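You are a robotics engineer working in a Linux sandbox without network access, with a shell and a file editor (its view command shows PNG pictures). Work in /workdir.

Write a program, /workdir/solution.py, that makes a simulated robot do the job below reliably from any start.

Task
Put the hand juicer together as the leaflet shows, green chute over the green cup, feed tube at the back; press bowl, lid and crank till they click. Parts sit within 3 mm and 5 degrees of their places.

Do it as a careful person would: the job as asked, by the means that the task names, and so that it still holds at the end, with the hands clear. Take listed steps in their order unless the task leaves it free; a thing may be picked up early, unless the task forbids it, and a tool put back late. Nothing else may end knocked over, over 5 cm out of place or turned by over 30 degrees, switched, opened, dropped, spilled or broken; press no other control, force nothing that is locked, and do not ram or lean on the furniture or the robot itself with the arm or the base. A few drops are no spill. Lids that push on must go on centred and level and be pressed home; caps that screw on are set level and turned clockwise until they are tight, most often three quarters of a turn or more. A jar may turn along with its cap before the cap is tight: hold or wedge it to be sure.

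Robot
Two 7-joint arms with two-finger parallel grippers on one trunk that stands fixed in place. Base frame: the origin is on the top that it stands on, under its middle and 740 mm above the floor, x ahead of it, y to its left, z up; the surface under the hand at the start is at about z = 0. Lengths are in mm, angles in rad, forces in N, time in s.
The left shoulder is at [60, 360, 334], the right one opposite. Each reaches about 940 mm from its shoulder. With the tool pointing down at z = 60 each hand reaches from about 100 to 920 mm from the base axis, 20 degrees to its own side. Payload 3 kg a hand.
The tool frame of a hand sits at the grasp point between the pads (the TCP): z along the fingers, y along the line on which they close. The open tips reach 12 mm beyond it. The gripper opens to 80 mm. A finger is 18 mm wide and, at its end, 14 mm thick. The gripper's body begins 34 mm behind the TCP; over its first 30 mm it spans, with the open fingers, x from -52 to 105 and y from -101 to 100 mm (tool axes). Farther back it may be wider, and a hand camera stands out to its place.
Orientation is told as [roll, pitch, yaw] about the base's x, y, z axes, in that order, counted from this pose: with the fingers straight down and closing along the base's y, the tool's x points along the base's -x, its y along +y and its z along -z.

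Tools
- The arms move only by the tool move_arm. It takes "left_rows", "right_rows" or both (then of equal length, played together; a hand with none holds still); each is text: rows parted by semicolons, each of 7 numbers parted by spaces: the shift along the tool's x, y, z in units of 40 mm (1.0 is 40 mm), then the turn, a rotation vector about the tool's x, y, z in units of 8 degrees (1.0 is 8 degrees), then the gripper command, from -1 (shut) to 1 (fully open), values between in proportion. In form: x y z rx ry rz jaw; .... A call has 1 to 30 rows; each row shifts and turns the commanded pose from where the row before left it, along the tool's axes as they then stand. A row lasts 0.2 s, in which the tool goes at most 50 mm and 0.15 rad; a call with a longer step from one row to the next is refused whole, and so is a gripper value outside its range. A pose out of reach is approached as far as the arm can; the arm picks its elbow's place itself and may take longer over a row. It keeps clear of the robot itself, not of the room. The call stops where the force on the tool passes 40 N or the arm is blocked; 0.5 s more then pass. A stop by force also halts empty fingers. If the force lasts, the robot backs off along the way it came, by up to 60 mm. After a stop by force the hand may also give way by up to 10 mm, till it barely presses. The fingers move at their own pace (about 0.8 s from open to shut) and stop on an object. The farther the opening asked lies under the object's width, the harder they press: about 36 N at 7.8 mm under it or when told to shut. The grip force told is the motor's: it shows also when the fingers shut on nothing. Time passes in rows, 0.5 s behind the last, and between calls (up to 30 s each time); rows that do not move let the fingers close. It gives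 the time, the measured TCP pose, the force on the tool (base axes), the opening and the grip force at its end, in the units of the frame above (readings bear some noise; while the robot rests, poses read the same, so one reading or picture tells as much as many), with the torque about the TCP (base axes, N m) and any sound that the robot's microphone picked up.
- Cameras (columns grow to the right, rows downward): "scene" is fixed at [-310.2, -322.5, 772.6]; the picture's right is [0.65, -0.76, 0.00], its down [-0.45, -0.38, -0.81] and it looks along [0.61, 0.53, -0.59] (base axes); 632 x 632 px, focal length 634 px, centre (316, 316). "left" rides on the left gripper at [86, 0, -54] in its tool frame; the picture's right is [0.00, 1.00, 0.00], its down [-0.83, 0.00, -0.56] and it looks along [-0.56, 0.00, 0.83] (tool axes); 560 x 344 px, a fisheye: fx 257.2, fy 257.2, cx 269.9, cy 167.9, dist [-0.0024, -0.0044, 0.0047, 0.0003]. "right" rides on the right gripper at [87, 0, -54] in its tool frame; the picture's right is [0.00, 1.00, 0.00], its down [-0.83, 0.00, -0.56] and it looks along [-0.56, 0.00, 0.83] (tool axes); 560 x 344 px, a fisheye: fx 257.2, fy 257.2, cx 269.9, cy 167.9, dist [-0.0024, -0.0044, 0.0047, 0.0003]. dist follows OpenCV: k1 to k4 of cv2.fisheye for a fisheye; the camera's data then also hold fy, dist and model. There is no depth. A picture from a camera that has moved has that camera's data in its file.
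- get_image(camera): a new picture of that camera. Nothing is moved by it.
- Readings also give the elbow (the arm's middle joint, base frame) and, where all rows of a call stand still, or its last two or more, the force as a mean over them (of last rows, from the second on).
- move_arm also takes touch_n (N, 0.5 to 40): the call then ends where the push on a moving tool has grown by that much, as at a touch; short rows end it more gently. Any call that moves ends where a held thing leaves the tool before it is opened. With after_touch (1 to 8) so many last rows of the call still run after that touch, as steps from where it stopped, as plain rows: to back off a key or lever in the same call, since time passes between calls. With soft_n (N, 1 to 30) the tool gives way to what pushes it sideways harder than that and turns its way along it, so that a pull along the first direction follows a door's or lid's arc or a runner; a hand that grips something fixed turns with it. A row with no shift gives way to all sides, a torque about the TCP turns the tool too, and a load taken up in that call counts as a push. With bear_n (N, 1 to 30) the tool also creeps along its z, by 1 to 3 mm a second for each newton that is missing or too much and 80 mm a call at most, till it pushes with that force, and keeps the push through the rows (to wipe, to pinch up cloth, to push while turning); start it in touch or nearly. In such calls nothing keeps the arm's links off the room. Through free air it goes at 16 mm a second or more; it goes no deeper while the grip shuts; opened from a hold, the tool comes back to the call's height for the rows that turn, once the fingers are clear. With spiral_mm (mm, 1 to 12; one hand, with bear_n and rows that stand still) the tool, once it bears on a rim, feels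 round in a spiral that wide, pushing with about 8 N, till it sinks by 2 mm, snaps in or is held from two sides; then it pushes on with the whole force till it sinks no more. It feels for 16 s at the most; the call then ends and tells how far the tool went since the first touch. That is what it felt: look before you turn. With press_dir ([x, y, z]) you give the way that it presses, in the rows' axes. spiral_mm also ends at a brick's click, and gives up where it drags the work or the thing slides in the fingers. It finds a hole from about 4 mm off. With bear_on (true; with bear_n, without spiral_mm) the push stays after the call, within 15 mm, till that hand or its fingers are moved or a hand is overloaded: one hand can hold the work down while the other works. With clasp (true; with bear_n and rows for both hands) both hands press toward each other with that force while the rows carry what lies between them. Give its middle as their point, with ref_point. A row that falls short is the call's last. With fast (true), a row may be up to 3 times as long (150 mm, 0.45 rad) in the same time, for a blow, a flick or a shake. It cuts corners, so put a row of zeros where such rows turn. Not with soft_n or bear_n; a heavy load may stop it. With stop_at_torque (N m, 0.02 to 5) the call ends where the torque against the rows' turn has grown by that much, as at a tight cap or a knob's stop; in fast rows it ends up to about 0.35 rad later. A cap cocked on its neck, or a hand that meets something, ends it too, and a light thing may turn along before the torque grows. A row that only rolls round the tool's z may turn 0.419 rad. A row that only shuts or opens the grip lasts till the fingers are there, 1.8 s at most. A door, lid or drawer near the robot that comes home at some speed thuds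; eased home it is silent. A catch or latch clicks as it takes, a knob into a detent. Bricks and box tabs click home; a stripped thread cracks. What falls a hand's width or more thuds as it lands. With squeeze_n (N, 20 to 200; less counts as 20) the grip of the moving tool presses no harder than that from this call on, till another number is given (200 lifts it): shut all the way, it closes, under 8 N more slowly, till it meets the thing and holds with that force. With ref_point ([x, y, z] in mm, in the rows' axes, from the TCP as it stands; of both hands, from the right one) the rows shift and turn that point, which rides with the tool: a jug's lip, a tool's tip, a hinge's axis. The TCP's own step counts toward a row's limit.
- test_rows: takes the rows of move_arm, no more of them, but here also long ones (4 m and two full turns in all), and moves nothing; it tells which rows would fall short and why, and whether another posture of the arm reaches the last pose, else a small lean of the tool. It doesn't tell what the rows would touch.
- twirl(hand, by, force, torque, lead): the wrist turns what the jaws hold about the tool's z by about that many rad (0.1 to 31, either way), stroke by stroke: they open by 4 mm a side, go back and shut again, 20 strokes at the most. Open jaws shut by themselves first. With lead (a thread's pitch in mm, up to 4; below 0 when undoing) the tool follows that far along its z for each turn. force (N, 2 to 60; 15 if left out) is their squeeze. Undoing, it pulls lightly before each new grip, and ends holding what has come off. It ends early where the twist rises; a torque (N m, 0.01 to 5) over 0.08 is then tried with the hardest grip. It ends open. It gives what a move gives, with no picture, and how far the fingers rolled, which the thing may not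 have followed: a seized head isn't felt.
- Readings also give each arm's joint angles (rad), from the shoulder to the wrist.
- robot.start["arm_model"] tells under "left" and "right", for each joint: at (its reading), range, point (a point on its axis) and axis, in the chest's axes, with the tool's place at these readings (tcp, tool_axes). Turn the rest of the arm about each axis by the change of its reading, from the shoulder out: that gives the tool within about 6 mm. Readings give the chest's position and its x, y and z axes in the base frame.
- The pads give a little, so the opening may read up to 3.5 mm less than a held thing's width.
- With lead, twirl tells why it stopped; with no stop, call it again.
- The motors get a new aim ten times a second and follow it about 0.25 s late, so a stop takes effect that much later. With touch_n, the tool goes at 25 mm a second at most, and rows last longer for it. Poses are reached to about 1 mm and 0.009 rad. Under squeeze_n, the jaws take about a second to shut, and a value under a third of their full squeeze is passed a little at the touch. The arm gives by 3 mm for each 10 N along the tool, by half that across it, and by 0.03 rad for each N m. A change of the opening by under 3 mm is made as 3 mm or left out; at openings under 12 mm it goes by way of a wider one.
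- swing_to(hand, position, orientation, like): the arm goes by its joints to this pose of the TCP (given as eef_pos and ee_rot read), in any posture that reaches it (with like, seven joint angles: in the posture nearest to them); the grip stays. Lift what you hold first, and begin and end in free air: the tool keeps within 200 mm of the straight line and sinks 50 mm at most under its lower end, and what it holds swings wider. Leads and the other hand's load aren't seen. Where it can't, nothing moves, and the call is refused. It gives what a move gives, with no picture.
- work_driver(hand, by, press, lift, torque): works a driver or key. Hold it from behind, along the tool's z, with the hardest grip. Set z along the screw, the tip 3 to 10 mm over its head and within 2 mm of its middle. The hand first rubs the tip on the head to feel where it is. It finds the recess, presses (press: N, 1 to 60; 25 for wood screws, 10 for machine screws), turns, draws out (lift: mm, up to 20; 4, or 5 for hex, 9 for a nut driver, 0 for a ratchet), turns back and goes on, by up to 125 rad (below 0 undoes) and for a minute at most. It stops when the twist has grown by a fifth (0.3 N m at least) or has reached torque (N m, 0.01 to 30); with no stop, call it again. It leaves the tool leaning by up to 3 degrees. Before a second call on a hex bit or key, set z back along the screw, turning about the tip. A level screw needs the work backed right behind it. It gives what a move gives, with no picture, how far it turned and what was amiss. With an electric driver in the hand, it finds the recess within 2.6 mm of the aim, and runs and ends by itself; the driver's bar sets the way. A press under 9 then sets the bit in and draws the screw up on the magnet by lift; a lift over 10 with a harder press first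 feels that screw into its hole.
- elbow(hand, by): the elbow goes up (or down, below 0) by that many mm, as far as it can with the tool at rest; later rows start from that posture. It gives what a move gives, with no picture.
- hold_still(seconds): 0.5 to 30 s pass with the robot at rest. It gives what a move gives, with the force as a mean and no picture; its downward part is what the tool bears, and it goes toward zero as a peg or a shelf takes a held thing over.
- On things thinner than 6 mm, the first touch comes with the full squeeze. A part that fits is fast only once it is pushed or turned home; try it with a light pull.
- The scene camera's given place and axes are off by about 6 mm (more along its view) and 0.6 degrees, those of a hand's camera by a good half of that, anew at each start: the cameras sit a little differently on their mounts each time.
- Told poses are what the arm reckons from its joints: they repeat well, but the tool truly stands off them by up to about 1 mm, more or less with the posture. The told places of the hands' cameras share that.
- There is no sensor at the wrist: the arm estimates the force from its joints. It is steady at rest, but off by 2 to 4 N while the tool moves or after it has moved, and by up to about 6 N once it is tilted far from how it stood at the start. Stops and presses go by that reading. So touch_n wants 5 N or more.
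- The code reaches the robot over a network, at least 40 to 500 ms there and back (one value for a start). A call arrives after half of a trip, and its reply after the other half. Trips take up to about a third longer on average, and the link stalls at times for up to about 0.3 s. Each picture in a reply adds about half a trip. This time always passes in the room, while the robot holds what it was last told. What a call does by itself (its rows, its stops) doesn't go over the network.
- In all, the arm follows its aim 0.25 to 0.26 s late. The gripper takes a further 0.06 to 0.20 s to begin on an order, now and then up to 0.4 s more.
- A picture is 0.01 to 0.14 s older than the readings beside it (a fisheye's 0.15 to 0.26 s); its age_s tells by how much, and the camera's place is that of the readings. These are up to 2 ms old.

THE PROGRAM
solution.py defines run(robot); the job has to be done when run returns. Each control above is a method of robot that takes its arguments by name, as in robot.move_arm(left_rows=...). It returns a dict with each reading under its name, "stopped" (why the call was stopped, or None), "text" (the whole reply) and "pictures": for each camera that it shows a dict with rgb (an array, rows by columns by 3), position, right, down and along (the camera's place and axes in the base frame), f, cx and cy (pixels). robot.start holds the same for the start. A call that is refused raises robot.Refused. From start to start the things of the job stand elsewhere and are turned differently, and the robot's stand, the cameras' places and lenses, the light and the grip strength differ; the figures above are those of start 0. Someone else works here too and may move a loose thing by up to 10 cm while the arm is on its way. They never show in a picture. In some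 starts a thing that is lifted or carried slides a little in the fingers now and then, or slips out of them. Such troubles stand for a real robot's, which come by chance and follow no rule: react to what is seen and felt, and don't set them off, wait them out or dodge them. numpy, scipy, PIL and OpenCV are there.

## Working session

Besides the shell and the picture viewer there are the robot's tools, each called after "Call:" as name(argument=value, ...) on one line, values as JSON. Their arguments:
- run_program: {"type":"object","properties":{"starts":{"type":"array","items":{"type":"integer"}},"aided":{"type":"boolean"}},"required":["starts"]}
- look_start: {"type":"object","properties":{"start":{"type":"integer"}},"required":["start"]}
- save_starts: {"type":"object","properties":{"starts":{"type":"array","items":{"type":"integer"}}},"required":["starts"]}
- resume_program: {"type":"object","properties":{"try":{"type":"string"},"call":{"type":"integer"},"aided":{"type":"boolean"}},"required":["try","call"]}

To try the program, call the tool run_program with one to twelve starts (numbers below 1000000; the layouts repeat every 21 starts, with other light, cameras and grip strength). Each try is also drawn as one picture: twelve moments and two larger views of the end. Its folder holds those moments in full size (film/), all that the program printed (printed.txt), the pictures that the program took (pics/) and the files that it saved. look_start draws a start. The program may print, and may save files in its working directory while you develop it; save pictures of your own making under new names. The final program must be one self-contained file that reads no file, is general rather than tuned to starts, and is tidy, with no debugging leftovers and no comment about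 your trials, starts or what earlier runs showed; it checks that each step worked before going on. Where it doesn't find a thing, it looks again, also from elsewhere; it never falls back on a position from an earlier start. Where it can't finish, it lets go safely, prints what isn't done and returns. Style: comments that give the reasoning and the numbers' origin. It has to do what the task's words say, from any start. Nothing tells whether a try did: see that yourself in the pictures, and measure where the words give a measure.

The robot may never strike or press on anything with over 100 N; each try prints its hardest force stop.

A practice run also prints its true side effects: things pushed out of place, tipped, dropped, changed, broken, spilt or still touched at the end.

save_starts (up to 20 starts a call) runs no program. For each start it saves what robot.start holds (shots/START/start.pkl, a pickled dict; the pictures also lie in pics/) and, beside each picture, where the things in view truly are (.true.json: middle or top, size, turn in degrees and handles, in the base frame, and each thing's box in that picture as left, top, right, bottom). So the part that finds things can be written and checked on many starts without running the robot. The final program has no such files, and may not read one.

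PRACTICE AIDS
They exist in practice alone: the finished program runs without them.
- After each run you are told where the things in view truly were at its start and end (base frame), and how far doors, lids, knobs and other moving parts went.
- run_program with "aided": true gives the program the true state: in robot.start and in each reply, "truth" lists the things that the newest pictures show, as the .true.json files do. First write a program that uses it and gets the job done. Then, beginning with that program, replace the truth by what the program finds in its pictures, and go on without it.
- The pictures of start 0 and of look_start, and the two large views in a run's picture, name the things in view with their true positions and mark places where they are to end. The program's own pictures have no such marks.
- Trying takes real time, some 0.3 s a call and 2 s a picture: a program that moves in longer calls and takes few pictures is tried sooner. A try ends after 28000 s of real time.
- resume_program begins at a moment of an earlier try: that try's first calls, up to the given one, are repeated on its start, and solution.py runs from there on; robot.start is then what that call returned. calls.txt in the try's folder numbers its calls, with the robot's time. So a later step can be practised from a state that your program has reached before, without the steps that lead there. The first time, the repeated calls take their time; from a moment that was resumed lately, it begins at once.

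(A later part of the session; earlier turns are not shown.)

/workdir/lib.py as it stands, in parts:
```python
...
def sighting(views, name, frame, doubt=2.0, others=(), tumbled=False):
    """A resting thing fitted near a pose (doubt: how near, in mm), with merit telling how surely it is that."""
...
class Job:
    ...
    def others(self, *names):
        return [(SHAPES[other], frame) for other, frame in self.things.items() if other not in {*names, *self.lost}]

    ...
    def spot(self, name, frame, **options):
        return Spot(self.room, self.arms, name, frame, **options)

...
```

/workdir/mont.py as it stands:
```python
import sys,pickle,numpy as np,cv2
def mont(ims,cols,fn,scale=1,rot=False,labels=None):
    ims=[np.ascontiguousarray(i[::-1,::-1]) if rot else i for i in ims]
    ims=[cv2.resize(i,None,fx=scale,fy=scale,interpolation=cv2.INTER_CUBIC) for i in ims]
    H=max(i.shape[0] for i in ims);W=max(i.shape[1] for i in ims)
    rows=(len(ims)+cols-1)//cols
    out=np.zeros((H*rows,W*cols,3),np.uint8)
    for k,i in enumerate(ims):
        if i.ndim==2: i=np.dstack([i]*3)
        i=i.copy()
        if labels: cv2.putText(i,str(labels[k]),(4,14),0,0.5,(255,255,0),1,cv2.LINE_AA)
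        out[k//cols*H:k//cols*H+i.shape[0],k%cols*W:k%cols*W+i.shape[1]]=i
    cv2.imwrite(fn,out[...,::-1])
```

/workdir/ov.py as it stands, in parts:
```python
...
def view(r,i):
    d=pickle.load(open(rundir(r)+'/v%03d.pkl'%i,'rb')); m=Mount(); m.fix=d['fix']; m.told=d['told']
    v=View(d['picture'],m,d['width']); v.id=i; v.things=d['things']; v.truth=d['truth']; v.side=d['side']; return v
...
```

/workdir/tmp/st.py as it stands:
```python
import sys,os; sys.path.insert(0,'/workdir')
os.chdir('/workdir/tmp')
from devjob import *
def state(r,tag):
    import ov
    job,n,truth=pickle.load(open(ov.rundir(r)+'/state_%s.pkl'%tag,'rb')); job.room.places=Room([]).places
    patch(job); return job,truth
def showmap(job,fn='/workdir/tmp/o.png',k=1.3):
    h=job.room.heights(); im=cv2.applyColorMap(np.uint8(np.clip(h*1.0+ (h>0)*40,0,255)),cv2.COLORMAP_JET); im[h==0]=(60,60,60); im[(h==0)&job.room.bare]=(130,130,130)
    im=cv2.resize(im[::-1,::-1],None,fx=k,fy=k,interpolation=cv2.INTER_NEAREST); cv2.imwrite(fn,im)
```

Call:
run_program(starts=[76,71,83], aided=true)

```text
start 76: the program ran to its end; ended at 1070 s after 740 calls; force stops 0; side effects: none; picture: runs/029_start76/film.png
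truly, at the start (base frame, mm): juicer stand middle [236.0, 132.0, 58.0], turned 6.0 degrees; clear juice cup middle [330.0, -162.0, 26.0], turned -108.0 degrees; green pulp cup middle [499.0, -175.0, 26.0], turned -169.0 degrees; pip sieve middle [160.0, -121.0, 9.0], turned -89.0 degrees; orange sealing ring middle [483.0, 141.0, 20.0], turned -90.0 degrees; green wiper cage middle [210.0, 292.0, 26.0], turned -10.0 degrees; steel strainer middle [397.0, -18.0, 31.0], turned 0.0 degrees; brown auger middle [223.0, 18.0, 48.0], turned 2.0 degrees; white thrust washer middle [483.0, 66.0, 20.0], turned -90.0 degrees; green pusher middle [49.0, -141.0, 16.0], turned -153.0 degrees; juicing bowl middle [488.0, 283.0, 23.0], turned -86.0 degrees; juicer lid middle [342.0, 316.0, 26.0], turned -63.0 degrees; crank middle [524.0, -2.0, 17.0], turned 96.0 degrees; leaflet middle [647.0, 101.0, 133.0], turned -90.0 degrees; large white ring middle [458.0, -278.0, 20.0], turned -90.0 degrees; large white ring middle [458.0, -342.0, 20.0], turned -90.0 degrees
truly, at the end (base frame, mm): juicer stand middle [236.0, 132.0, 58.0], turned 6.0 degrees; clear juice cup middle [150.0, 123.0, 38.0], turned -177.0 degrees; green pulp cup middle [322.0, 141.0, 38.0], turned -103.0 degrees; pip sieve middle [150.0, 123.0, 63.0], turned -113.0 degrees; orange sealing ring middle [236.0, 131.0, 84.0], turned -57.0 degrees; green wiper cage middle [235.0, 131.0, 116.0], turned 54.0 degrees; steel strainer middle [237.0, 132.0, 121.0], turned -112.0 degrees; brown auger middle [237.0, 132.0, 146.0], turned 96.0 degrees; green pusher middle [234.0, 158.0, 176.0], turned 133.0 degrees; juicing bowl middle [238.0, 132.0, 109.0], turned 6.0 degrees; juicer lid middle [236.0, 132.0, 152.0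], turned 6.0 degrees; crank middle [277.0, 135.0, 204.0], turned 5.0 degrees; leaflet middle [642.0, -550.0, 133.0], turned -90.0 degrees; large white ring middle [458.0, -342.0, 20.0], turned -90.0 degrees; small white ring middle [393.0, -342.0, 20.0], turned -90.0 degrees; blue valve middle [325.0, -342.0, 41.0], turned -90.0 degrees
Trying again, as dropped on purpose.
Trying again, as there is no way to take the strainer.
Trying again, as the pusher has moved.
Trying again, as dropped on purpose.
Trying again, as there is no way to take the crank.
Trying again, as there is no way to take the crank.

start 71: the program ran to its end; ended at 527 s after 331 calls; force stops 0; side effects: none; picture: runs/029_start71/film.png
truly, at the start (base frame, mm): juicer stand middle [363.0, 117.0, 58.0], turned -95.0 degrees; clear juice cup middle [347.0, -70.0, 26.0], turned 19.0 degrees; green pulp cup middle [393.0, -150.0, 26.0], turned -93.0 degrees; pip sieve middle [217.0, -123.0, 9.0], turned 34.0 degrees; orange sealing ring middle [478.0, 115.0, 20.0], turned -90.0 degrees; green wiper cage middle [306.0, 355.0, 26.0], turned -81.0 degrees; steel strainer middle [149.0, 49.0, 31.0], turned -88.0 degrees; brown auger middle [232.0, -43.0, 48.0], turned -76.0 degrees; white thrust washer middle [478.0, 40.0, 20.0], turned -90.0 degrees; green pusher middle [572.0, -257.0, 16.0], turned 10.0 degrees; juicing bowl middle [575.0, 367.0, 23.0], turned -91.0 degrees; juicer lid middle [185.0, 212.0, 26.0], turned -149.0 degrees; crank middle [478.0, -71.0, 39.0], turned -90.0 degrees; leaflet middle [643.0, 53.0, 133.0], turned -91.0 degrees; large white ring middle [458.0, -278.0, 20.0], turned -90.0 degrees; small white ring middle [393.0, -278.0,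 20.0], turned -90.0 degrees
truly, at the end (base frame, mm): juicer stand middle [363.0, 117.0, 58.0], turned -95.0 degrees; clear juice cup middle [371.0, 205.0, 38.0], turned 164.0 degrees; green pulp cup middle [397.0, -193.0, 26.0], turned -109.0 degrees; pip sieve middle [217.0, -123.0, 9.0], turned 34.0 degrees; orange sealing ring middle [478.0, 115.0, 20.0], turned -90.0 degrees; green wiper cage middle [306.0, 355.0, 26.0], turned -81.0 degrees; steel strainer middle [149.0, 49.0, 31.0], turned -88.0 degrees; brown auger middle [232.0, -43.0, 48.0], turned -76.0 degrees; white thrust washer middle [478.0, 40.0, 20.0], turned -90.0 degrees; green pusher middle [572.0, -257.0, 16.0], turned 10.0 degrees; juicing bowl middle [575.0, 367.0, 23.0], turned -91.0 degrees; juicer lid middle [185.0, 212.0, 26.0], turned -149.0 degrees; crank middle [478.0, -71.0, 39.0], turned -90.0 degrees; large white ring middle [458.0, -342.0, 20.0], turned -90.0 degrees; leaflet middle [642.0, -550.0, 133.0], turned -90.0 degrees; small white ring middle [393.0, -342.0, 20.0], turned -90.0 degrees
Trying again, as dropped on purpose.
Trying again, as the green cup lies otherwise than it seemed.
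Trying again, as the green cup lies otherwise than it seemed.
Trying again, as the green cup didn't pass to the other hand.
Trying again, as the green cup didn't pass to the other hand.
Trying again, as the green cup didn't pass to the other hand.
Trying again, as the green cup lies otherwise than it seemed.
Trying again, as the green cup lies otherwise than it seemed.
Not done: the green cup lies otherwise than it seemed.

start 83: the program ran to its end; ended at 869 s after 538 calls; force stops 0; side effects: none; picture: runs/029_start83/film.png
truly, at the start (base frame, mm): juicer stand middle [298.0, 135.0, 58.0], turned -6.0 degrees; clear juice cup middle [364.0, -85.0, 26.0], turned 86.0 degrees; green pulp cup middle [345.0, -183.0, 26.0], turned -91.0 degrees; pip sieve middle [161.0, -146.0, 9.0], turned -39.0 degrees; orange sealing ring middle [490.0, 143.0, 20.0], turned -93.0 degrees; green wiper cage middle [247.0, 276.0, 26.0], turned -99.0 degrees; steel strainer middle [311.0, 7.0, 31.0], turned -129.0 degrees; brown auger middle [288.0, -87.0, 48.0], turned 131.0 degrees; white thrust washer middle [486.0, 68.0, 20.0], turned -93.0 degrees; green pusher middle [548.0, -187.0, 16.0], turned 68.0 degrees; juicing bowl middle [478.0, 298.0, 23.0], turned -90.0 degrees; juicer lid middle [367.0, 275.0, 26.0], turned 74.0 degrees; crank middle [164.0, 4.0, 9.0], turned -171.0 degrees; leaflet middle [643.0, 128.0, 133.0], turned -89.0 degrees; large white ring middle [458.0, -342.0, 20.0], turned -90.0 degrees; large white ring middle [458.0, -278.0, 20.0], turned -90.0 degrees
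truly, at the end (base frame, mm): juicer stand middle [298.0, 135.0, 58.0], turned -6.0 degrees; clear juice cup middle [213.0, 144.0, 38.0], turned 50.0 degrees; green pulp cup middle [383.0, 126.0, 38.0], turned -82.0 degrees; pip sieve middle [213.0, 143.0, 63.0], turned -75.0 degrees; orange sealing ring middle [298.0, 135.0, 84.0], turned 76.0 degrees; green wiper cage middle [298.0, 134.0, 116.0], turned -90.0 degrees; steel strainer middle [298.0, 135.0, 121.0], turned -134.0 degrees; brown auger middle [298.0, 135.0, 146.0], turned -173.0 degrees; green pusher middle [300.0, 162.0, 176.0], turned 77.0 degrees; juicing bowl middle [300.0, 135.0, 109.0], turned -5.0 degrees; juicer lid middle [298.0, 135.0, 152.0], turned -5.0 degrees; crank middle [339.0, 132.0, 204.0], turned -4.0 degrees; leaflet middle [642.0, -550.0, 133.0], turned -90.0 degrees; large white ring middle [458.0, -342.0, 20.0], turned -90.0 degrees; small white ring middle [393.0, -342.0, 20.0], turned -90.0 degrees
Trying again, as the ring doesn't seem to sit in its place.
Trying again, as the ring doesn't seem to sit in its place.
Trying again, as the ring doesn't seem to sit in its place.
```

```bash
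cd /workdir; python3 sm.py 29:76 29:83; echo; sed -n '/== green cup/,$p' runs/029_start71/log.txt | cut -c1-190 | grep -v "fit in_hand" | head -90
```

```text
029_start76: | clear#83 | clear c#83 R 0.3/0.3 | green c#109 R 0.0/0.0 | sieve#136 R 0.6/0.6 | ring#163 R 0.0/0.0 | bowl#186 R 0.0/0.0 snap | cage#223 R 0.0/0.0 | straine#251 R 0.0/0.0 {DROPPING strainer} !!dropped on purpose {refind strainer [48, 49] True 630 -140 15 tilt 0.5 err 567.5 -26.0 15.1 m0.59 7s} | straine#280 {no plan} !!there is no way to take the strainer {refind strainer [50, 51] False 7s} {refind strainer [68, 69] True 90 -89 25 tilt 1.5 err -0.5 -0.7 -0.1 m0.39 21s} | straine#369 L1relay 0.2/0.0 m0.32(v70) m0.20(v70) m0.35(v71) m0.20(v71) SLID[72](0.19>0.73 -0.3 0.1 4.0 / -0.0 5.9 -0.0) SLID[73](0.28>0.41 -7.0 0.0 4.3 / 0.1 10.2 -0.0) hand[74]0.24 SLID[75](0.22>0.37 7.4 0.2 -8.6 / 0.0 11.6 -0.0) SLID[76](0.35>0.67 5.0 -0.1 1.9 / 0.2 11.6 -0.4) | auger#443 R 0.0/0.0 | washer#467 R 0.0/0.0 | lid#496 R 0.0/0.0 snap | pusher#536 L 0.6/0.6 m0.01(v93) {refind pusher [93] True 19 -140 -0 tilt 0.0 err 0.1 -0.8 0.6 m0.54 1s} !!the pusher has moved | pusher#550 t*6 L 0.6/0.6 {DROPPING pusher} <#585 34.9   ['left hand out of reach,']> !!dropped on purpose {REFUSED #598 swing_to -37 -94 260 } <#599 79.7   ['left hand out of reach,']> {refind pusher [96, 97] True 119 -170 32 tilt 3.1 err 1.6 1.3 -0.4 m0.48 4s} | pusher#605 L1relay 0.3/0.0 m0.32(v98) m0.27(v99) | crank#661 {no plan} !!there is no way to take the crank {refind crank [104, 105] True 499 -45 13 tilt 1.6 err 1.4 0.8 -2.1 m0.48 8s} | crank#669 {no plan} !!there is no way to take the crank {refind crank [106, 107] True 497 -45 19 tilt 1.7 err 0.0 0.7 -0.7 m0.42 8s} | crank#677 L2relay 0.1/0.0 snap {end t1070 real 1367 swings 153}
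029_start83: | clear#83 | clear c#83 R 0.3/0.3 | green c#108 R 0.3/0.3 | sieve#133 R 0.6/0.6 | ring#159 R 0.0/0.0 sits[37]0.27 !!NOT SITTING !!the ring doesn't seem to sit in its place | ring#186 R 0.0/0.0 m0.23(v38) m0.20(v39) {refind ring [39] True 298 136 97 tilt 0.2 err -0.4 0.6 5.0 m0.60 2s} m0.29(v39) sits[41]0.31 !!NOT SITTING !!the ring doesn't seem to sit in its place | ring#209 R 0.0/0.0 m0.26(v42) m0.20(v43) SLID[44](0.22>0.42 2.7 0.7 -4.8 / -0.1 17.3 0.1) sits[45]0.46 !!NOT SITTING !!the ring doesn't seem to sit in its place | ring#232 !!NOT SITTING R 0.0/0.0 | bowl#263 R 0.0/0.0 snap | cage#301 R 0.0/0.0 | straine#325 R 0.0/0.0 | auger#351 R 0.0/0.0 | washer#374 R 0.0/0.0 SLID[72](0.30>0.63 1.2 0.0 1.9 / 0.0 -1.6 0.0) | lid#403 R 0.0/0.0 m0.35(v76) snap | pusher#443 R 0.0/0.0 | crank#469 L2relay 0.1/0.0 m0.35(v87) MISS[1.0, -0.1, -0.5, 2.0] snap {end t868 real 1082 swings 71}

== green cup call 111 t166 real 285
  plan green cup right grip 0 cost 1.4 lean 0.00 0.00 to 358 31 12
    sight confirm green cup [23] merit 0.50 score 0.82 at 394.1 -151.2 -0.7 step -0.5 1.7 -1.6 err 1.1 -1.2 -0.8
      #120 t180 r {'touch_n': 6.0} pos 393.4 -150.2 87.1 F -0.3 -0.5 1.2 w 69.7   []
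    sight confirm green cup [23, 24] merit 0.51 score 0.78 at 393.9 -150.8 -0.4 step -0.2 0.3 0.3 err 0.9 -0.8 -0.5
      #123 t185 r {'touch_n': 6.0} pos 393.2 -151.2 45.7 F 0.4 0.4 1.6 w 69.7   []
      #124 t186 r {'squeeze_n': 20} pos 393.5 -151.1 46.5 F -0.4 0.0 5.3 w 52.5   []
  DROPPING green cup
  !! dropped on purpose
  refind green cup [25, 26] True 397 -195 50 tilt 3.0 err 2.8 -2.8 -1.7 m0.55 3s
== green cup call 140 t210 real 330
  plan green cup right grip 2relay cost 3.6 lean 0.18 0.00 to 358 31 12
    sight confirm green cup [27] merit 0.53 score 0.84 at 398.3 -193.6 47.0 step 0.8 2.0 -3.2 err 3.7 -0.8 -4.9
    sight confirm green cup [27] merit 0.39 score 0.88 at 396.5 -193.7 -0.6 step -3.2 0.1 -0.6 err 0.5 -0.7 -0.7
      #151 t233 r {'touch_n': 6.0} pos 398.8 -193.6 78.3 F -0.5 -0.9 -0.5 w 65.8   []
    sight confirm green cup [27, 28] merit 0.43 score 0.66 at 397.2 -193.6 50.9 step -2.6 0.1 -0.9 err 1.1 -0.7 -1.0
    sight confirm green cup [27, 28] merit 0.47 score 0.84 at 396.6 -193.8 0.1 step -0.5 -0.0 0.1 err 0.6 -0.8 -0.0
  !! the green cup lies otherwise than it seemed
== green cup call 153 t234 real 357
  plan green cup right grip 0 cost 1.6 lean 0.00 0.00 to 358 31 12
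    sight confirm green cup [29] merit 0.51 score 0.85 at 396.6 -193.4 -0.7 step -0.1 -0.2 -0.7 err 0.6 -0.4 -0.8
    sight confirm green cup [29] merit 0.54 score 0.78 at 396.3 -191.2 47.3 step 0.4 3.1 -3.8 err 1.0 2.7 -4.6
  !! the green cup lies otherwise than it seemed
== green cup call 161 t246 real 372
  plan green cup right grip 2relay cost 3.5 lean 0.22 0.00 to 358 31 12
    sight confirm green cup [30] merit 0.50 score 0.82 at 397.1 -192.2 47.2 step 0.9 -0.9 -0.1 err 1.9 1.8 -4.7
    sight confirm green cup [30] merit 0.43 score 0.87 at 396.4 -193.7 -0.5 step -1.5 -2.5 -0.5 err 0.4 -0.7 -0.6
      #173 t267 r {'touch_n': 6.0} pos 397.7 -190.9 78.5 F -0.3 -0.3 1.9 w 65.8   []
    sight confirm green cup [30, 31] merit 0.46 score 0.68 at 396.7 -193.2 50.9 step -1.2 -2.1 -0.9 err 0.7 -0.3 -1.0
    sight confirm green cup [30, 31] merit 0.45 score 0.84 at 396.6 -193.8 0.1 step -0.1 0.0 0.1 err 0.6 -0.8 -0.0
      #176 t272 r {'touch_n': 6.0} pos 397.0 -192.4 41.3 F -0.5 -0.6 1.8 w 65.8   []
      #177 t274 r {'squeeze_n': 20} pos 396.9 -192.4 41.2 F -0.4 -0.6 1.8 w 51.7   []
    held err 2.3 -0.9 0.1 stand err 1.8 -0.0 -0.0 y0.2
      #188 t295 l {'touch_n': 6.0} pos 453.0 89.7 357.5 F -0.3 0.3 -0.5 w 69.9   []
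      #189 t297 l {'squeeze_n': 20} pos 452.5 89.9 357.0 F -1.6 0.5 -0.5 w 48.1   []
  !! the green cup didn't pass to the other hand
  plan green cup right grip 2 cost 0.4 lean 0.22 0.27 to 397 -193 51
    held err 0.8 0.0 -0.8 stand err 1.8 -0.0 -0.0 y0.2
    held err 1.1 -0.3 0.2 stand err 1.8 -0.0 -0.0 y0.2
      #208 t326 r {'touch_n': 6.0} pos 397.1 -192.9 41.4 F -0.8 -0.1 2.0 w 51.7 stopped in row 6 (right hand): TOUCH  []
== green cup call 210 t329 real 472
  plan green cup right grip 2relay cost 3.6 lean 0.27 0.00 to 358 31 12
    sight confirm green cup [35] merit 0.49 score 0.83 at 397.6 -193.0 47.3 step 2.1 1.0 -4.3 err 2.7 0.7 -4.5
    sight confirm green cup [35] merit 0.44 score 0.85 at 396.7 -194.1 -0.6 step -2.0 -1.8 -0.6 err 0.7 -1.1 -0.7
      #221 t347 r {'touch_n': 6.0} pos 398.1 -191.8 78.6 F -1.2 -0.3 1.5 w 65.8   []
    sight confirm green cup [35, 36] merit 0.46 score 0.68 at 396.9 -193.4 50.6 step -1.9 -1.3 -1.2 err 0.9 -0.6 -1.3
    sight confirm green cup [35, 36] merit 0.47 score 0.84 at 396.6 -193.9 -0.2 step -0.3 -0.3 -0.2 err 0.6 -0.9 -0.3
      #224 t352 r {'touch_n': 6.0} pos 397.0 -193.2 40.7 F -1.1 -0.9 1.4 w 65.8   []
      #225 t353 r {'squeeze_n': 20} pos 397.2 -193.2 40.9 F -1.1 -1.0 1.4 w 51.7   []
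    held err 1.4 -0.5 -0.5 stand err 1.8 -0.0 -0.0 y0.2
      #237 t377 l {'touch_n': 6.0} pos 458.4 -27.4 346.7 F -0.7 0.4 -0.8 w 69.2   []
      #238 t379 l {'squeeze_n': 20} pos 457.9 -27.6 346.4 F -2.4 1.4 -1.0 w 48.1   []
  !! the green cup didn't pass to the other hand
  plan green cup right grip 2 cost 0.4 lean 0.27 0.27 to 397 -193 51
    held err 1.0 0.1 -0.9 stand err 1.8 -0.0 -0.0 y0.2
    held err 1.1 -0.3 -0.0 stand err 1.8 -0.0 -0.0 y0.2
      #258 t410 r {'touch_n': 6.0} pos 397.3 -192.9 40.8 F -0.6 -0.4 1.4 w 51.7 stopped in row 6 (right hand): TOUCH  []
== green cup call 260 t413 real 579
  plan green cup right grip 2relay cost 3.9 lean 0.26 0.00 to 358 31 12
    sight confirm green cup [40] merit 0.46 score 0.83 at 397.7 -192.7 47.4 step 1.9 1.3 -4.0 err 2.7 1.1 -4.5
    sight confirm green cup [40] merit 0.44 score 0.83 at 396.8 -193.8 -0.5 step -2.0 -1.8 -0.5 err 0.8 -0.8 -0.6
      #271 t431 r {'touch_n': 6.0} pos 398.6 -192.0 78.0 F -0.9 -0.1 0.8 w 65.8   []
    sight confirm green cup [40, 41] merit 0.46 score 0.69 at 397.1 -193.2 50.6 step -1.7 -1.3 -1.2 err 1.0 -0.3 -1.3
    sight confirm green cup [40, 41] merit 0.47 score 0.84 at 396.7 -193.7 -0.1 step -0.0 0.0 -0.1 err 0.7 -0.7 -0.2
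      #274 t436 r {'touch_n': 6.0} pos 397.2 -192.6 41.6 F -1.4 0.3 1.1 w 65.8   []
      #275 t438 r {'squeeze_n': 20} pos 397.1 -192.6 41.5 F -1.4 0.4 1.0 w 51.7   []
    held err 2.3 -0.6 -0.8 stand err 1.8 -0.0 -0.0 y0.2
      #286 t459 l {'touch_n': 6.0} pos 434.9 144.1 324.2 F 0.1 0.7 -0.3 w 69.9   []
      #287 t461 l {'squeeze_n': 20} pos 433.7 144.0 324.0 F -4.0 0.7 -0.9 w 48.1   []
  !! the green cup didn't pass to the other hand
  plan green cup right grip 2 cost 0.4 lean 0.26 0.27 to 397 -193 51
    held err 1.5 0.6 -1.0 stand err 1.8 -0.0 -0.0 y0.2
    held err 1.3 -0.4 -0.4 stand err 1.8 -0.0 -0.0 y0.2
      #306 t489 r {'touch_n': 6.0} pos 398.4 -192.8 41.2 F -1.2 0.0 1.7 w 51.7 stopped in row 6 (right hand): TOUCH  []
== green cup call 308 t492 real 673
  plan green cup right grip 2relay cost 3.9 lean 0.27 0.00 to 358 31 12
    sight confirm green cup [45] merit 0.53 score 0.84 at 398.2 -192.7 47.4 step 0.9 1.5 -3.9 err 1.8 1.3 -4.4
    sight confirm green cup [45] merit 0.48 score 0.83 at 397.5 -194.0 -0.5 step -1.3 -2.3 -0.5 err 0.5 -1.0 -0.6
      #319 t510 r {'touch_n': 6.0} pos 399.0 -191.6 78.6 F -1.3 -0.4 1.8 w 65.8   []
    sight confirm green cup [45, 46] merit 0.47 score 0.70 at 397.5 -193.3 50.7 step -1.4 -1.8 -1.1 err 0.5 -0.5 -1.2
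    sight confirm green cup [45, 46] merit 0.51 score 0.83 at 397.6 -193.9 -0.2 step -0.0 -0.3 -0.2 err 0.6 -0.9 -0.3
  !! the green cup lies otherwise than it seemed
== green cup call 321 t511 real 694
  plan green cup right grip 0 cost 1.6 lean 0.01 0.00 to 358 31 12
    sight confirm green cup [47] merit 0.45 score 0.85 at 397.6 -193.8 -0.7 step 0.1 0.0 -0.7 err 0.6 -0.8 -0.8
    sight confirm green cup [47] merit 0.48 score 0.78 at 398.6 -191.8 47.2 step 1.7 2.8 -3.9 err 2.3 2.0 -4.7
  !! the green cup lies otherwise than it seemed
end t527 real 710 swings 64
```

```bash
cd /workdir; sed -n '/== ring/,/== bowl/p' runs/029_start83/log.txt | cut -c1-170 | head -70; sed -n '/== strainer call 369/,/== auger/p' runs/029_start76/log.txt | cut -c1-170; python3 ov.py 29:76 48,49,72,73,74,76 1.2
```

```text
== ring call 159 t252 real 369
  plan ring right grip 0 cost 1.1 lean 0.00 0.00 to 299 134 83
    sight confirm ring [33] merit 0.51 score 0.84 at 489.4 142.9 19.2 step -1.3 -0.6 0.8 err -0.6 -0.1 1.1
      #167 t265 r {'touch_n': 6.0} pos 489.9 143.9 68.6 F 1.7 0.4 1.5 w 62.6   []
    sight confirm ring [33, 34] merit 0.50 score 0.81 at 489.4 142.9 19.5 step -0.0 0.1 0.3 err -0.6 -0.1 1.4
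      #170 t270 r {'touch_n': 6.0} pos 490.2 143.5 29.3 F 0.5 1.0 -0.7 w 62.6   []
      #171 t272 r {'squeeze_n': 20} pos 490.2 143.4 29.2 F 0.5 1.0 -0.8 w 45.9   []
    fit in_hand [35] score 0.70 shown 0.82 step 0.3 -0.1 0.1 / 0.0 0.1 0.0
    fit in_hand [35] score 0.70 shown 0.82 step 0.4 -0.1 0.0 / 0.0 -0.0 0.0
    held err -0.3 0.6 0.9 stand err 0.6 -0.7 0.6 y0.2
    fit fit_near [35] score 0.68 shown 0.98 step -1.0 0.9 0.5 / -0.2 0.0 0.2
    fit in_hand [36] score 0.73 shown 0.82 step 0.1 -0.0 -0.1 / 0.0 0.0 0.0
    fit in_hand [36] score 0.73 shown 0.82 step 0.2 -0.0 -0.2 / 0.0 -0.1 0.0
    held err -0.5 0.0 1.4 stand err -0.3 0.3 0.5 y0.4
    fit fit_near [36] score 0.64 shown 0.94 step -0.0 0.2 0.7 / -0.2 -0.0 0.0
      #181 t287 r {'touch_n': 14} pos 298.0 135.8 102.5 F 0.9 -2.3 5.6 w 45.6   []
      #182 t288 r {'touch_n': 14} pos 298.0 135.8 102.2 F 0.1 -3.2 8.4 w 45.6   []
    fit fit_near [37] score 0.68 shown 0.98 step 0.1 0.1 0.2 / -0.1 0.0 -0.0
    fit sits [37] score 0.27 shown 0.79 step 0.3 -0.1 3.6 / -0.7 -0.3 -0.0
  !! NOT SITTING
    TRUE miss 0.0 0.0 10.1  stand err -0.2 0.7 0.2 y0.3
  !! the ring doesn't seem to sit in its place
== ring call 186 t292 real 418
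  plan ring right grip 0 cost 1.1 lean 0.00 0.00 to 298 136 82
    sight confirm ring [38] merit 0.23 score 0.50 at 297.6 137.6 94.6 step -0.5 2.3 2.2 err -0.4 2.6 2.5
      #194 t305 r {'touch_n': 6.0} pos 297.1 138.5 143.9 F 2.8 0.4 0.5 w 62.6   []
    sight confirm ring [38, 39] merit 0.20 score 0.49 at 297.7 136.0 96.5 step 0.1 -1.4 1.8 err -0.3 1.0 4.4
  refind ring [39] True 298 136 97 tilt 0.2 err -0.4 0.6 5.0 m0.60 2s
    sight confirm ring [39] merit 0.29 score 0.81 at 298.0 135.0 93.1 step 0.4 -0.3 -4.2 err -0.1 0.7 0.8
      #197 t312 r {'touch_n': 6.0} pos 297.8 138.4 102.3 F 2.5 2.3 0.7 w 62.6   []
      #198 t314 r {'squeeze_n': 20} pos 297.5 138.4 102.5 F 2.3 2.4 0.8 w 45.6   []
    fit in_hand [40] score 0.75 shown 0.82 step 0.0 0.1 0.1 / 0.0 -0.3 0.0
    fit in_hand [40] score 0.75 shown 0.82 step 0.4 0.1 -0.2 / 0.0 -0.7 0.0
    held err -0.6 0.7 1.5 stand err -0.2 0.7 0.2 y0.3
    fit fit_near [40] score 0.65 shown 0.95 step -0.6 0.5 0.1 / 0.1 -0.0 0.0
      #204 t324 r {'touch_n': 14} pos 297.7 134.6 117.0 F 0.1 0.2 0.2 w 45.3   []
      #205 t326 r {'touch_n': 14} pos 298.3 134.7 102.6 F -1.6 -3.2 12.3 w 45.3   []
    fit fit_near [41] score 0.69 shown 0.99 step 0.1 -0.3 0.0 / 0.1 0.0 0.0
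    fit sits [41] score 0.31 shown 0.80 step 0.5 0.3 5.4 / -0.3 -0.7 -0.0
  !! NOT SITTING
    TRUE miss 0.0 0.0 9.1  stand err -0.7 1.0 0.0 y0.4
  !! the ring doesn't seem to sit in its place
== ring call 209 t330 real 463
  plan ring right grip 0 cost 1.1 lean 0.01 0.00 to 297 136 82
    sight confirm ring [42] merit 0.26 score 0.53 at 296.7 137.3 92.5 step -1.5 2.3 -0.1 err -1.3 2.3 1.4
      #217 t343 r {'touch_n': 6.0} pos 296.8 137.5 142.1 F 2.1 -0.2 0.6 w 63.2   []
    sight confirm ring [42, 43] merit 0.20 score 0.51 at 297.4 135.7 94.6 step 0.5 -1.5 2.1 err -0.6 0.7 3.5
      #220 t348 r {'touch_n': 6.0} pos 295.6 135.9 104.2 F -1.2 0.6 1.2 w 63.2   []
      #221 t350 r {'squeeze_n': 20} pos 295.7 135.8 104.4 F -1.0 0.7 1.3 w 45.9   []
    fit in_hand [44] score 0.22 shown 0.82 step 0.5 -0.2 1.0 / 0.0 -0.2 -0.0
    fit in_hand [44] score 0.42 shown 0.82 step 2.7 0.7 -4.8 / -0.1 17.3 0.1
    held err -0.7 2.0 -1.2 stand err -0.7 1.0 0.0 y0.4
    fit fit_near [44] score 0.64 shown 0.98 step 0.4 -0.7 0.4 / -0.1 -0.0 0.0
      #227 t360 r {'touch_n': 14} pos 297.6 128.5 105.7 F -2.0 1.7 4.1 w 45.3   []
      #228 t361 r {'touch_n': 14} pos 297.5 128.5 105.2 F -2.3 0.7 8.0 w 45.3   []
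    fit fit_near [45] score 0.64 shown 0.97 step 0.1 0.2 0.1 / -0.1 0.0 0.1
    fit sits [45] score 0.46 shown 0.78 step 0.0 -0.0 4.8 / 0.5 0.3 0.0
  !! NOT SITTING
    TRUE miss 0.1 -1.0 10.1  stand err -0.3 0.5 0.1 y0.5
  !! the ring doesn't seem to sit in its place
== ring call 232 t365 real 506
    fit fit_near [46, 47] score 0.64 shown 0.98 step 0.8 0.2 0.2 / 0.0 -0.0 0.0
    fit sits [46, 47] score 0.55 shown 0.81 step 0.2 -1.1 7.4 / 1.2 -0.1 -0.0
  !! NOT SITTING
    TRUE miss 0.1 -1.0 10.1  stand err 0.6 0.6 0.2 y0.5
  plan ring right grip 0 cost 1.1 lean 0.02 0.00 to 299 136 82
    sight confirm ring [48] merit 0.49 score 0.80 at 297.8 133.9 95.1 step -0.8 -1.0 5.4 err -0.2 -0.1 3.0
      #248 t390 r {'touch_n': 6.0} pos 297.9 130.9 144.2 F 0.6 -0.6 0.2 w 62.9   []
    sight confirm ring [48, 49] merit 0.49 score 0.79 at 297.6 134.7 93.7 step -0.2 0.5 -1.5 err -0.3 -0.1 1.4
      #251 t395 r {'touch_n': 6.0} pos 298.6 129.6 102.6 F 1.2 -0.6 -0.6 w 62.9   []
== strainer call 369 t491 real 704
  plan strainer left grip 1relay cost 7.1 lean 0.24 0.00 to 235 134 91
    sight confirm strainer [70] merit 0.32 score 0.58 at 92.8 -89.0 25.3 step 0.4 1.2 0.0 err 2.7 -1.0 0.4
    sight confirm strainer [70] merit 0.20 score 0.37 at 67.4 -142.4 35.5 step 0.7 1.6 5.1 err 3.4 0.6 5.5
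      #391 t545 l {'touch_n': 6.0} pos 86.3 -99.1 69.4 F -0.3 0.1 0.9 w 67.8   []
    sight confirm strainer [70, 71] merit 0.35 score 0.56 at 92.5 -89.2 24.9 step -0.0 -0.0 -0.4 err 2.5 -1.3 -0.1
    sight confirm strainer [70, 71] merit 0.20 score 0.35 at 63.6 -142.2 33.0 step -0.2 0.9 4.3 err 2.3 -0.4 4.3
      #394 t549 l {'touch_n': 6.0} pos 85.5 -100.4 28.2 F -1.0 1.8 1.7 w 67.8   []
      #395 t551 l {'squeeze_n': 20} pos 85.6 -100.5 28.4 F -0.7 1.8 1.8 w 51.5   []
    fit in_hand [72] score 0.19 shown 0.43 step 0.5 -0.2 0.8 / 0.0 0.5 0.0
    fit in_hand [72] score 0.73 shown 0.44 step -0.3 0.1 4.0 / -0.0 5.9 -0.0
    held err 0.1 -2.8 1.5 stand err -1.2 2.1 0.6 y-0.1
      #409 t573 r {'touch_n': 6.0} pos 389.6 59.8 449.9 F -1.2 0.1 -3.1 w 73.9   []
      #410 t575 r {'squeeze_n': 20} pos 389.8 60.1 451.7 F -3.9 3.4 -0.2 w 57.0   []
    fit in_hand [73] score 0.28 shown 0.91 step -0.5 -0.0 0.7 / 0.0 1.2 0.0
    fit in_hand [73] score 0.41 shown 0.95 step -7.0 0.0 4.3 / 0.1 10.2 -0.0
    held err -2.3 -3.7 10.3 stand err -1.2 2.1 0.6 y-0.1
    fit fit_near [73] score 0.59 shown 0.79 step 0.1 -1.6 0.2 / 0.1 0.2 0.3
    fit in_hand [74] score 0.24 shown 0.96 step -0.3 0.1 0.7 / -0.0 -0.5 0.0
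    fit in_hand [74] score 0.25 shown 0.96 step -2.4 0.3 0.1 / -0.0 8.3 -0.0
    held err 3.3 5.6 6.1 stand err -0.9 0.6 0.2 y0.2
    fit fit_near [74] score 0.55 shown 0.78 step 0.5 -0.1 1.1 / 0.3 -0.1 -0.1
      #427 t601 r {'touch_n': 6.0} pos 240.1 139.3 188.7 F -1.4 0.6 -1.7 w 56.3 stopped in row 3 (right hand): TOUCH  []
    fit in_hand [75] score 0.22 shown 0.96 step -0.3 0.0 -0.4 / -0.0 0.3 -0.0
    fit in_hand [75] score 0.37 shown 0.90 step 7.4 0.2 -8.6 / 0.0 11.6 -0.0
    held err -2.8 -5.0 -1.6 stand err -0.4 0.5 1.1 y0.1
    fit fit_near [75] score 0.62 shown 0.78 step -0.5 -0.3 0.9 / -0.1 0.2 0.2
      #432 t607 r {'touch_n': 6.0} pos 234.3 129.0 177.6 F -2.1 0.2 1.0 w 56.3   []
      #433 t609 r {'touch_n': 6.0} pos 234.8 129.0 167.0 F -1.5 1.5 0.0 w 56.3 stopped in row 1 (right hand): TOUCH  []
    fit in_hand [76] score 0.35 shown 0.91 step 0.2 0.2 -0.7 / 0.0 0.1 -0.1
    fit in_hand [76] score 0.67 shown 0.90 step 5.0 -0.1 1.9 / 0.2 11.6 -0.4
    held err -4.5 -8.0 3.2 stand err -0.9 0.2 0.9 y0.3
    fit fit_near [76] score 0.61 shown 0.70 step -0.1 -0.6 1.1 / -0.2 0.3 0.1
      #438 t615 r {'touch_n': 6.0} pos 235.7 124.0 171.6 F -1.5 1.6 -0.2 w 56.3   []
      #439 t617 r {'touch_n': 6.0} pos 234.1 123.5 157.6 F -1.7 0.9 2.1 w 56.3 stopped in row 1 (right hand): TOUCH  []
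    fit fit_near [77] score 0.61 shown 0.50 step 0.0 0.4 0.7 / -0.1 -0.0 -0.2
    fit sits [77] score 0.72 shown 0.81 step 0.6 -0.1 0.7 / -0.2 0.3 0.0
    TRUE miss -0.1 -1.0 0.4  stand err -0.9 0.0 0.7 y0.2
== auger call 443 t620 real 854
```

View /workdir/tmp/o.png

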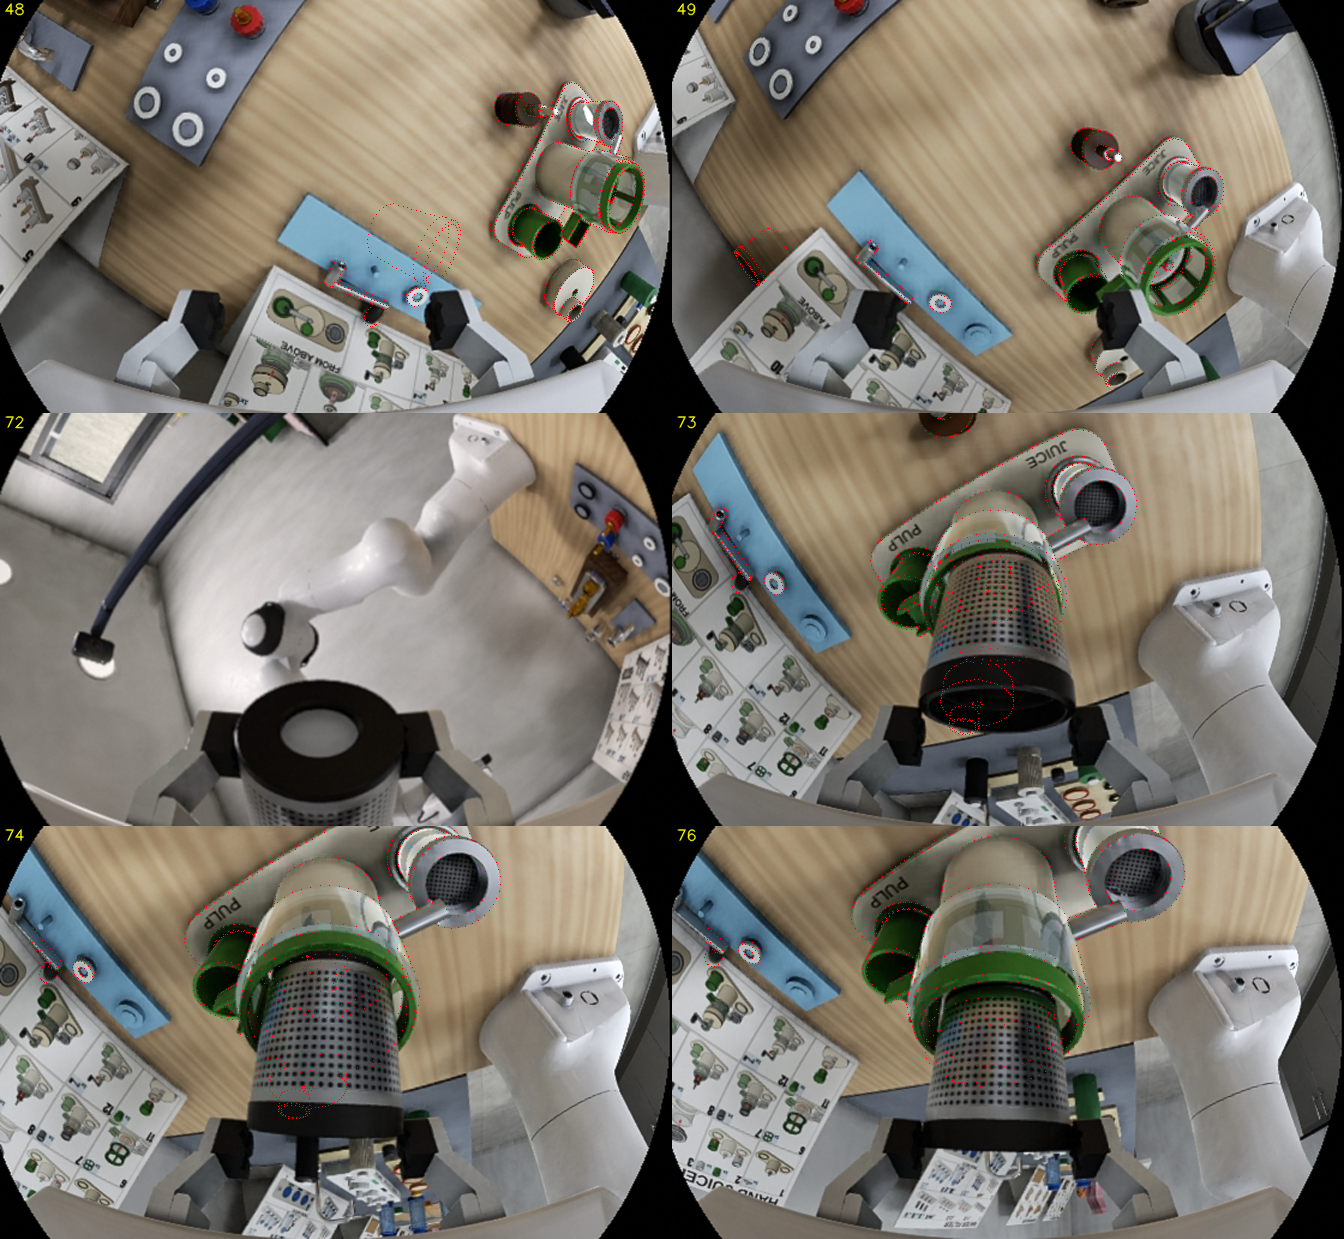

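```bash
cd /workdir; cat tmp/l4.py | head -40; cat > tmp/t21.py <<'E'
from st import *
import time,ov
for r,tag in (('29:76','crank'),('29:76','crank669'),('29:76','crank677'),('29:83','crank')):
    job,truth=state(r,tag)
    st=job.spot('crank',job.things['crank']); print(r,tag,job.things['crank'][:3].round(2).tolist(),truth['crank']['centre'])
    for (a,g),c in st.costs.items(): print('  ',a.side,g.width,'%.1f'%c.min(),np.isfinite(c).sum())
job,truth=state('29:76','strainer')
vs=[ov.view('29:76',i) for i in (48,49)]
f=ov.view('29:76',50).things['strainer']
s=sighting(vs,'strainer',f,others=job.others('strainer'),tumbled=True); print(s.score,s.shown,s.merit)
E
cd tmp; python3 t21.py; cd ..; python3 ov.py 29:76 104,105,108,109 1.2
```

```text
from st import *
def why(job,s,grip):
    room=job.room
    for arm in job.arms:
        T=s.tools(grip); flat=T.reshape(-1,4,4); lean=tilt_of(flat@FINGERS_DOWN)
        _,sh=arm.kinematics.solve(shifted(flat,HIGH_LOOK*UP)); q,sl=arm.kinematics.solve(flat)
        body=arm.kinematics.hull(q); fp=apply(flat,finger_points(grip.opening))
        fb=(fp[...,2]<s.maps[0][room.cells(fp)]).any(1); bb=(body[...,2]<s.maps[1][room.cells(body)]+3); nb=len(BODY)
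        code=[('-' if lean[i]>1.5 else 'k' if not np.isfinite(sl[i]+sh[i]) else 'f'*int(fb[i])+'h'*int(bb[i,:nb].any())+'a'*int(bb[i,nb:].any())) or '%.0f'%min(s.costs[arm,grip].ravel()[i],99) for i in range(len(flat))]
        print(arm.side)
        c=np.array(code).reshape(T.shape[:2])
        for r in (c.T if c.shape[1]<4 else c): print(' '.join('%3s'%c for c in r))
if __name__=='__main__':
    job,truth=state('26:52','crank'); print(job.things['crank'].round(2))
    why(job,job.spot('crank',job.things['crank']),GRIPS['crank'][0]); why(job,job.seat_spot('crank'),GRIPS['crank'][0]); showmap(job)
    print(job.room.open_places('crank',4))
29:76 crank [[-0.12, 0.01, 0.99, 498.1], [0.99, -0.05, 0.12, -44.75], [0.05, 1.0, -0.0, 16.07]] [524.0, -2.0, 17.0]
   left 22 inf 0
   left 5.2 inf 0
   left 14.6 inf 0
   right 22 inf 0
   right 5.2 inf 0
   right 14.6 inf 0
29:76 crank669 [[-0.13, 0.01, 0.99, 499.26], [0.99, -0.05, 0.13, -44.98], [0.05, 1.0, -0.0, 12.95]] [524.0, -2.0, 17.0]
   left 22 inf 0
   left 5.2 inf 0
   left 14.6 inf 0
   right 22 inf 0
   right 5.2 inf 0
   right 14.6 inf 0
29:76 crank677 [[-0.11, 0.09, 0.99, 497.39], [0.99, 0.01, 0.11, -44.71], [-0.0, 1.0, -0.09, 19.09]] [524.0, -2.0, 17.0]
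   left 22 inf 0
   left 5.2 inf 0
   left 14.6 2.7 1
   right 22 inf 0
   right 5.2 inf 0
   right 14.6 2.7 1
29:83 crank [[-0.99, 0.05, -0.15, 209.29], [-0.15, 0.01, 0.99, -18.72], [0.05, 1.0, 0.0, 6.9]] [164.0, 4.0, 9.0]
   left 22 inf 0
   left 5.2 1.7 3
   left 14.6 2.1 6
   right 22 inf 0
   right 5.2 1.7 3
   right 14.6 2.0 5
0.48425746146619925 1.0 0.355719755388988
```

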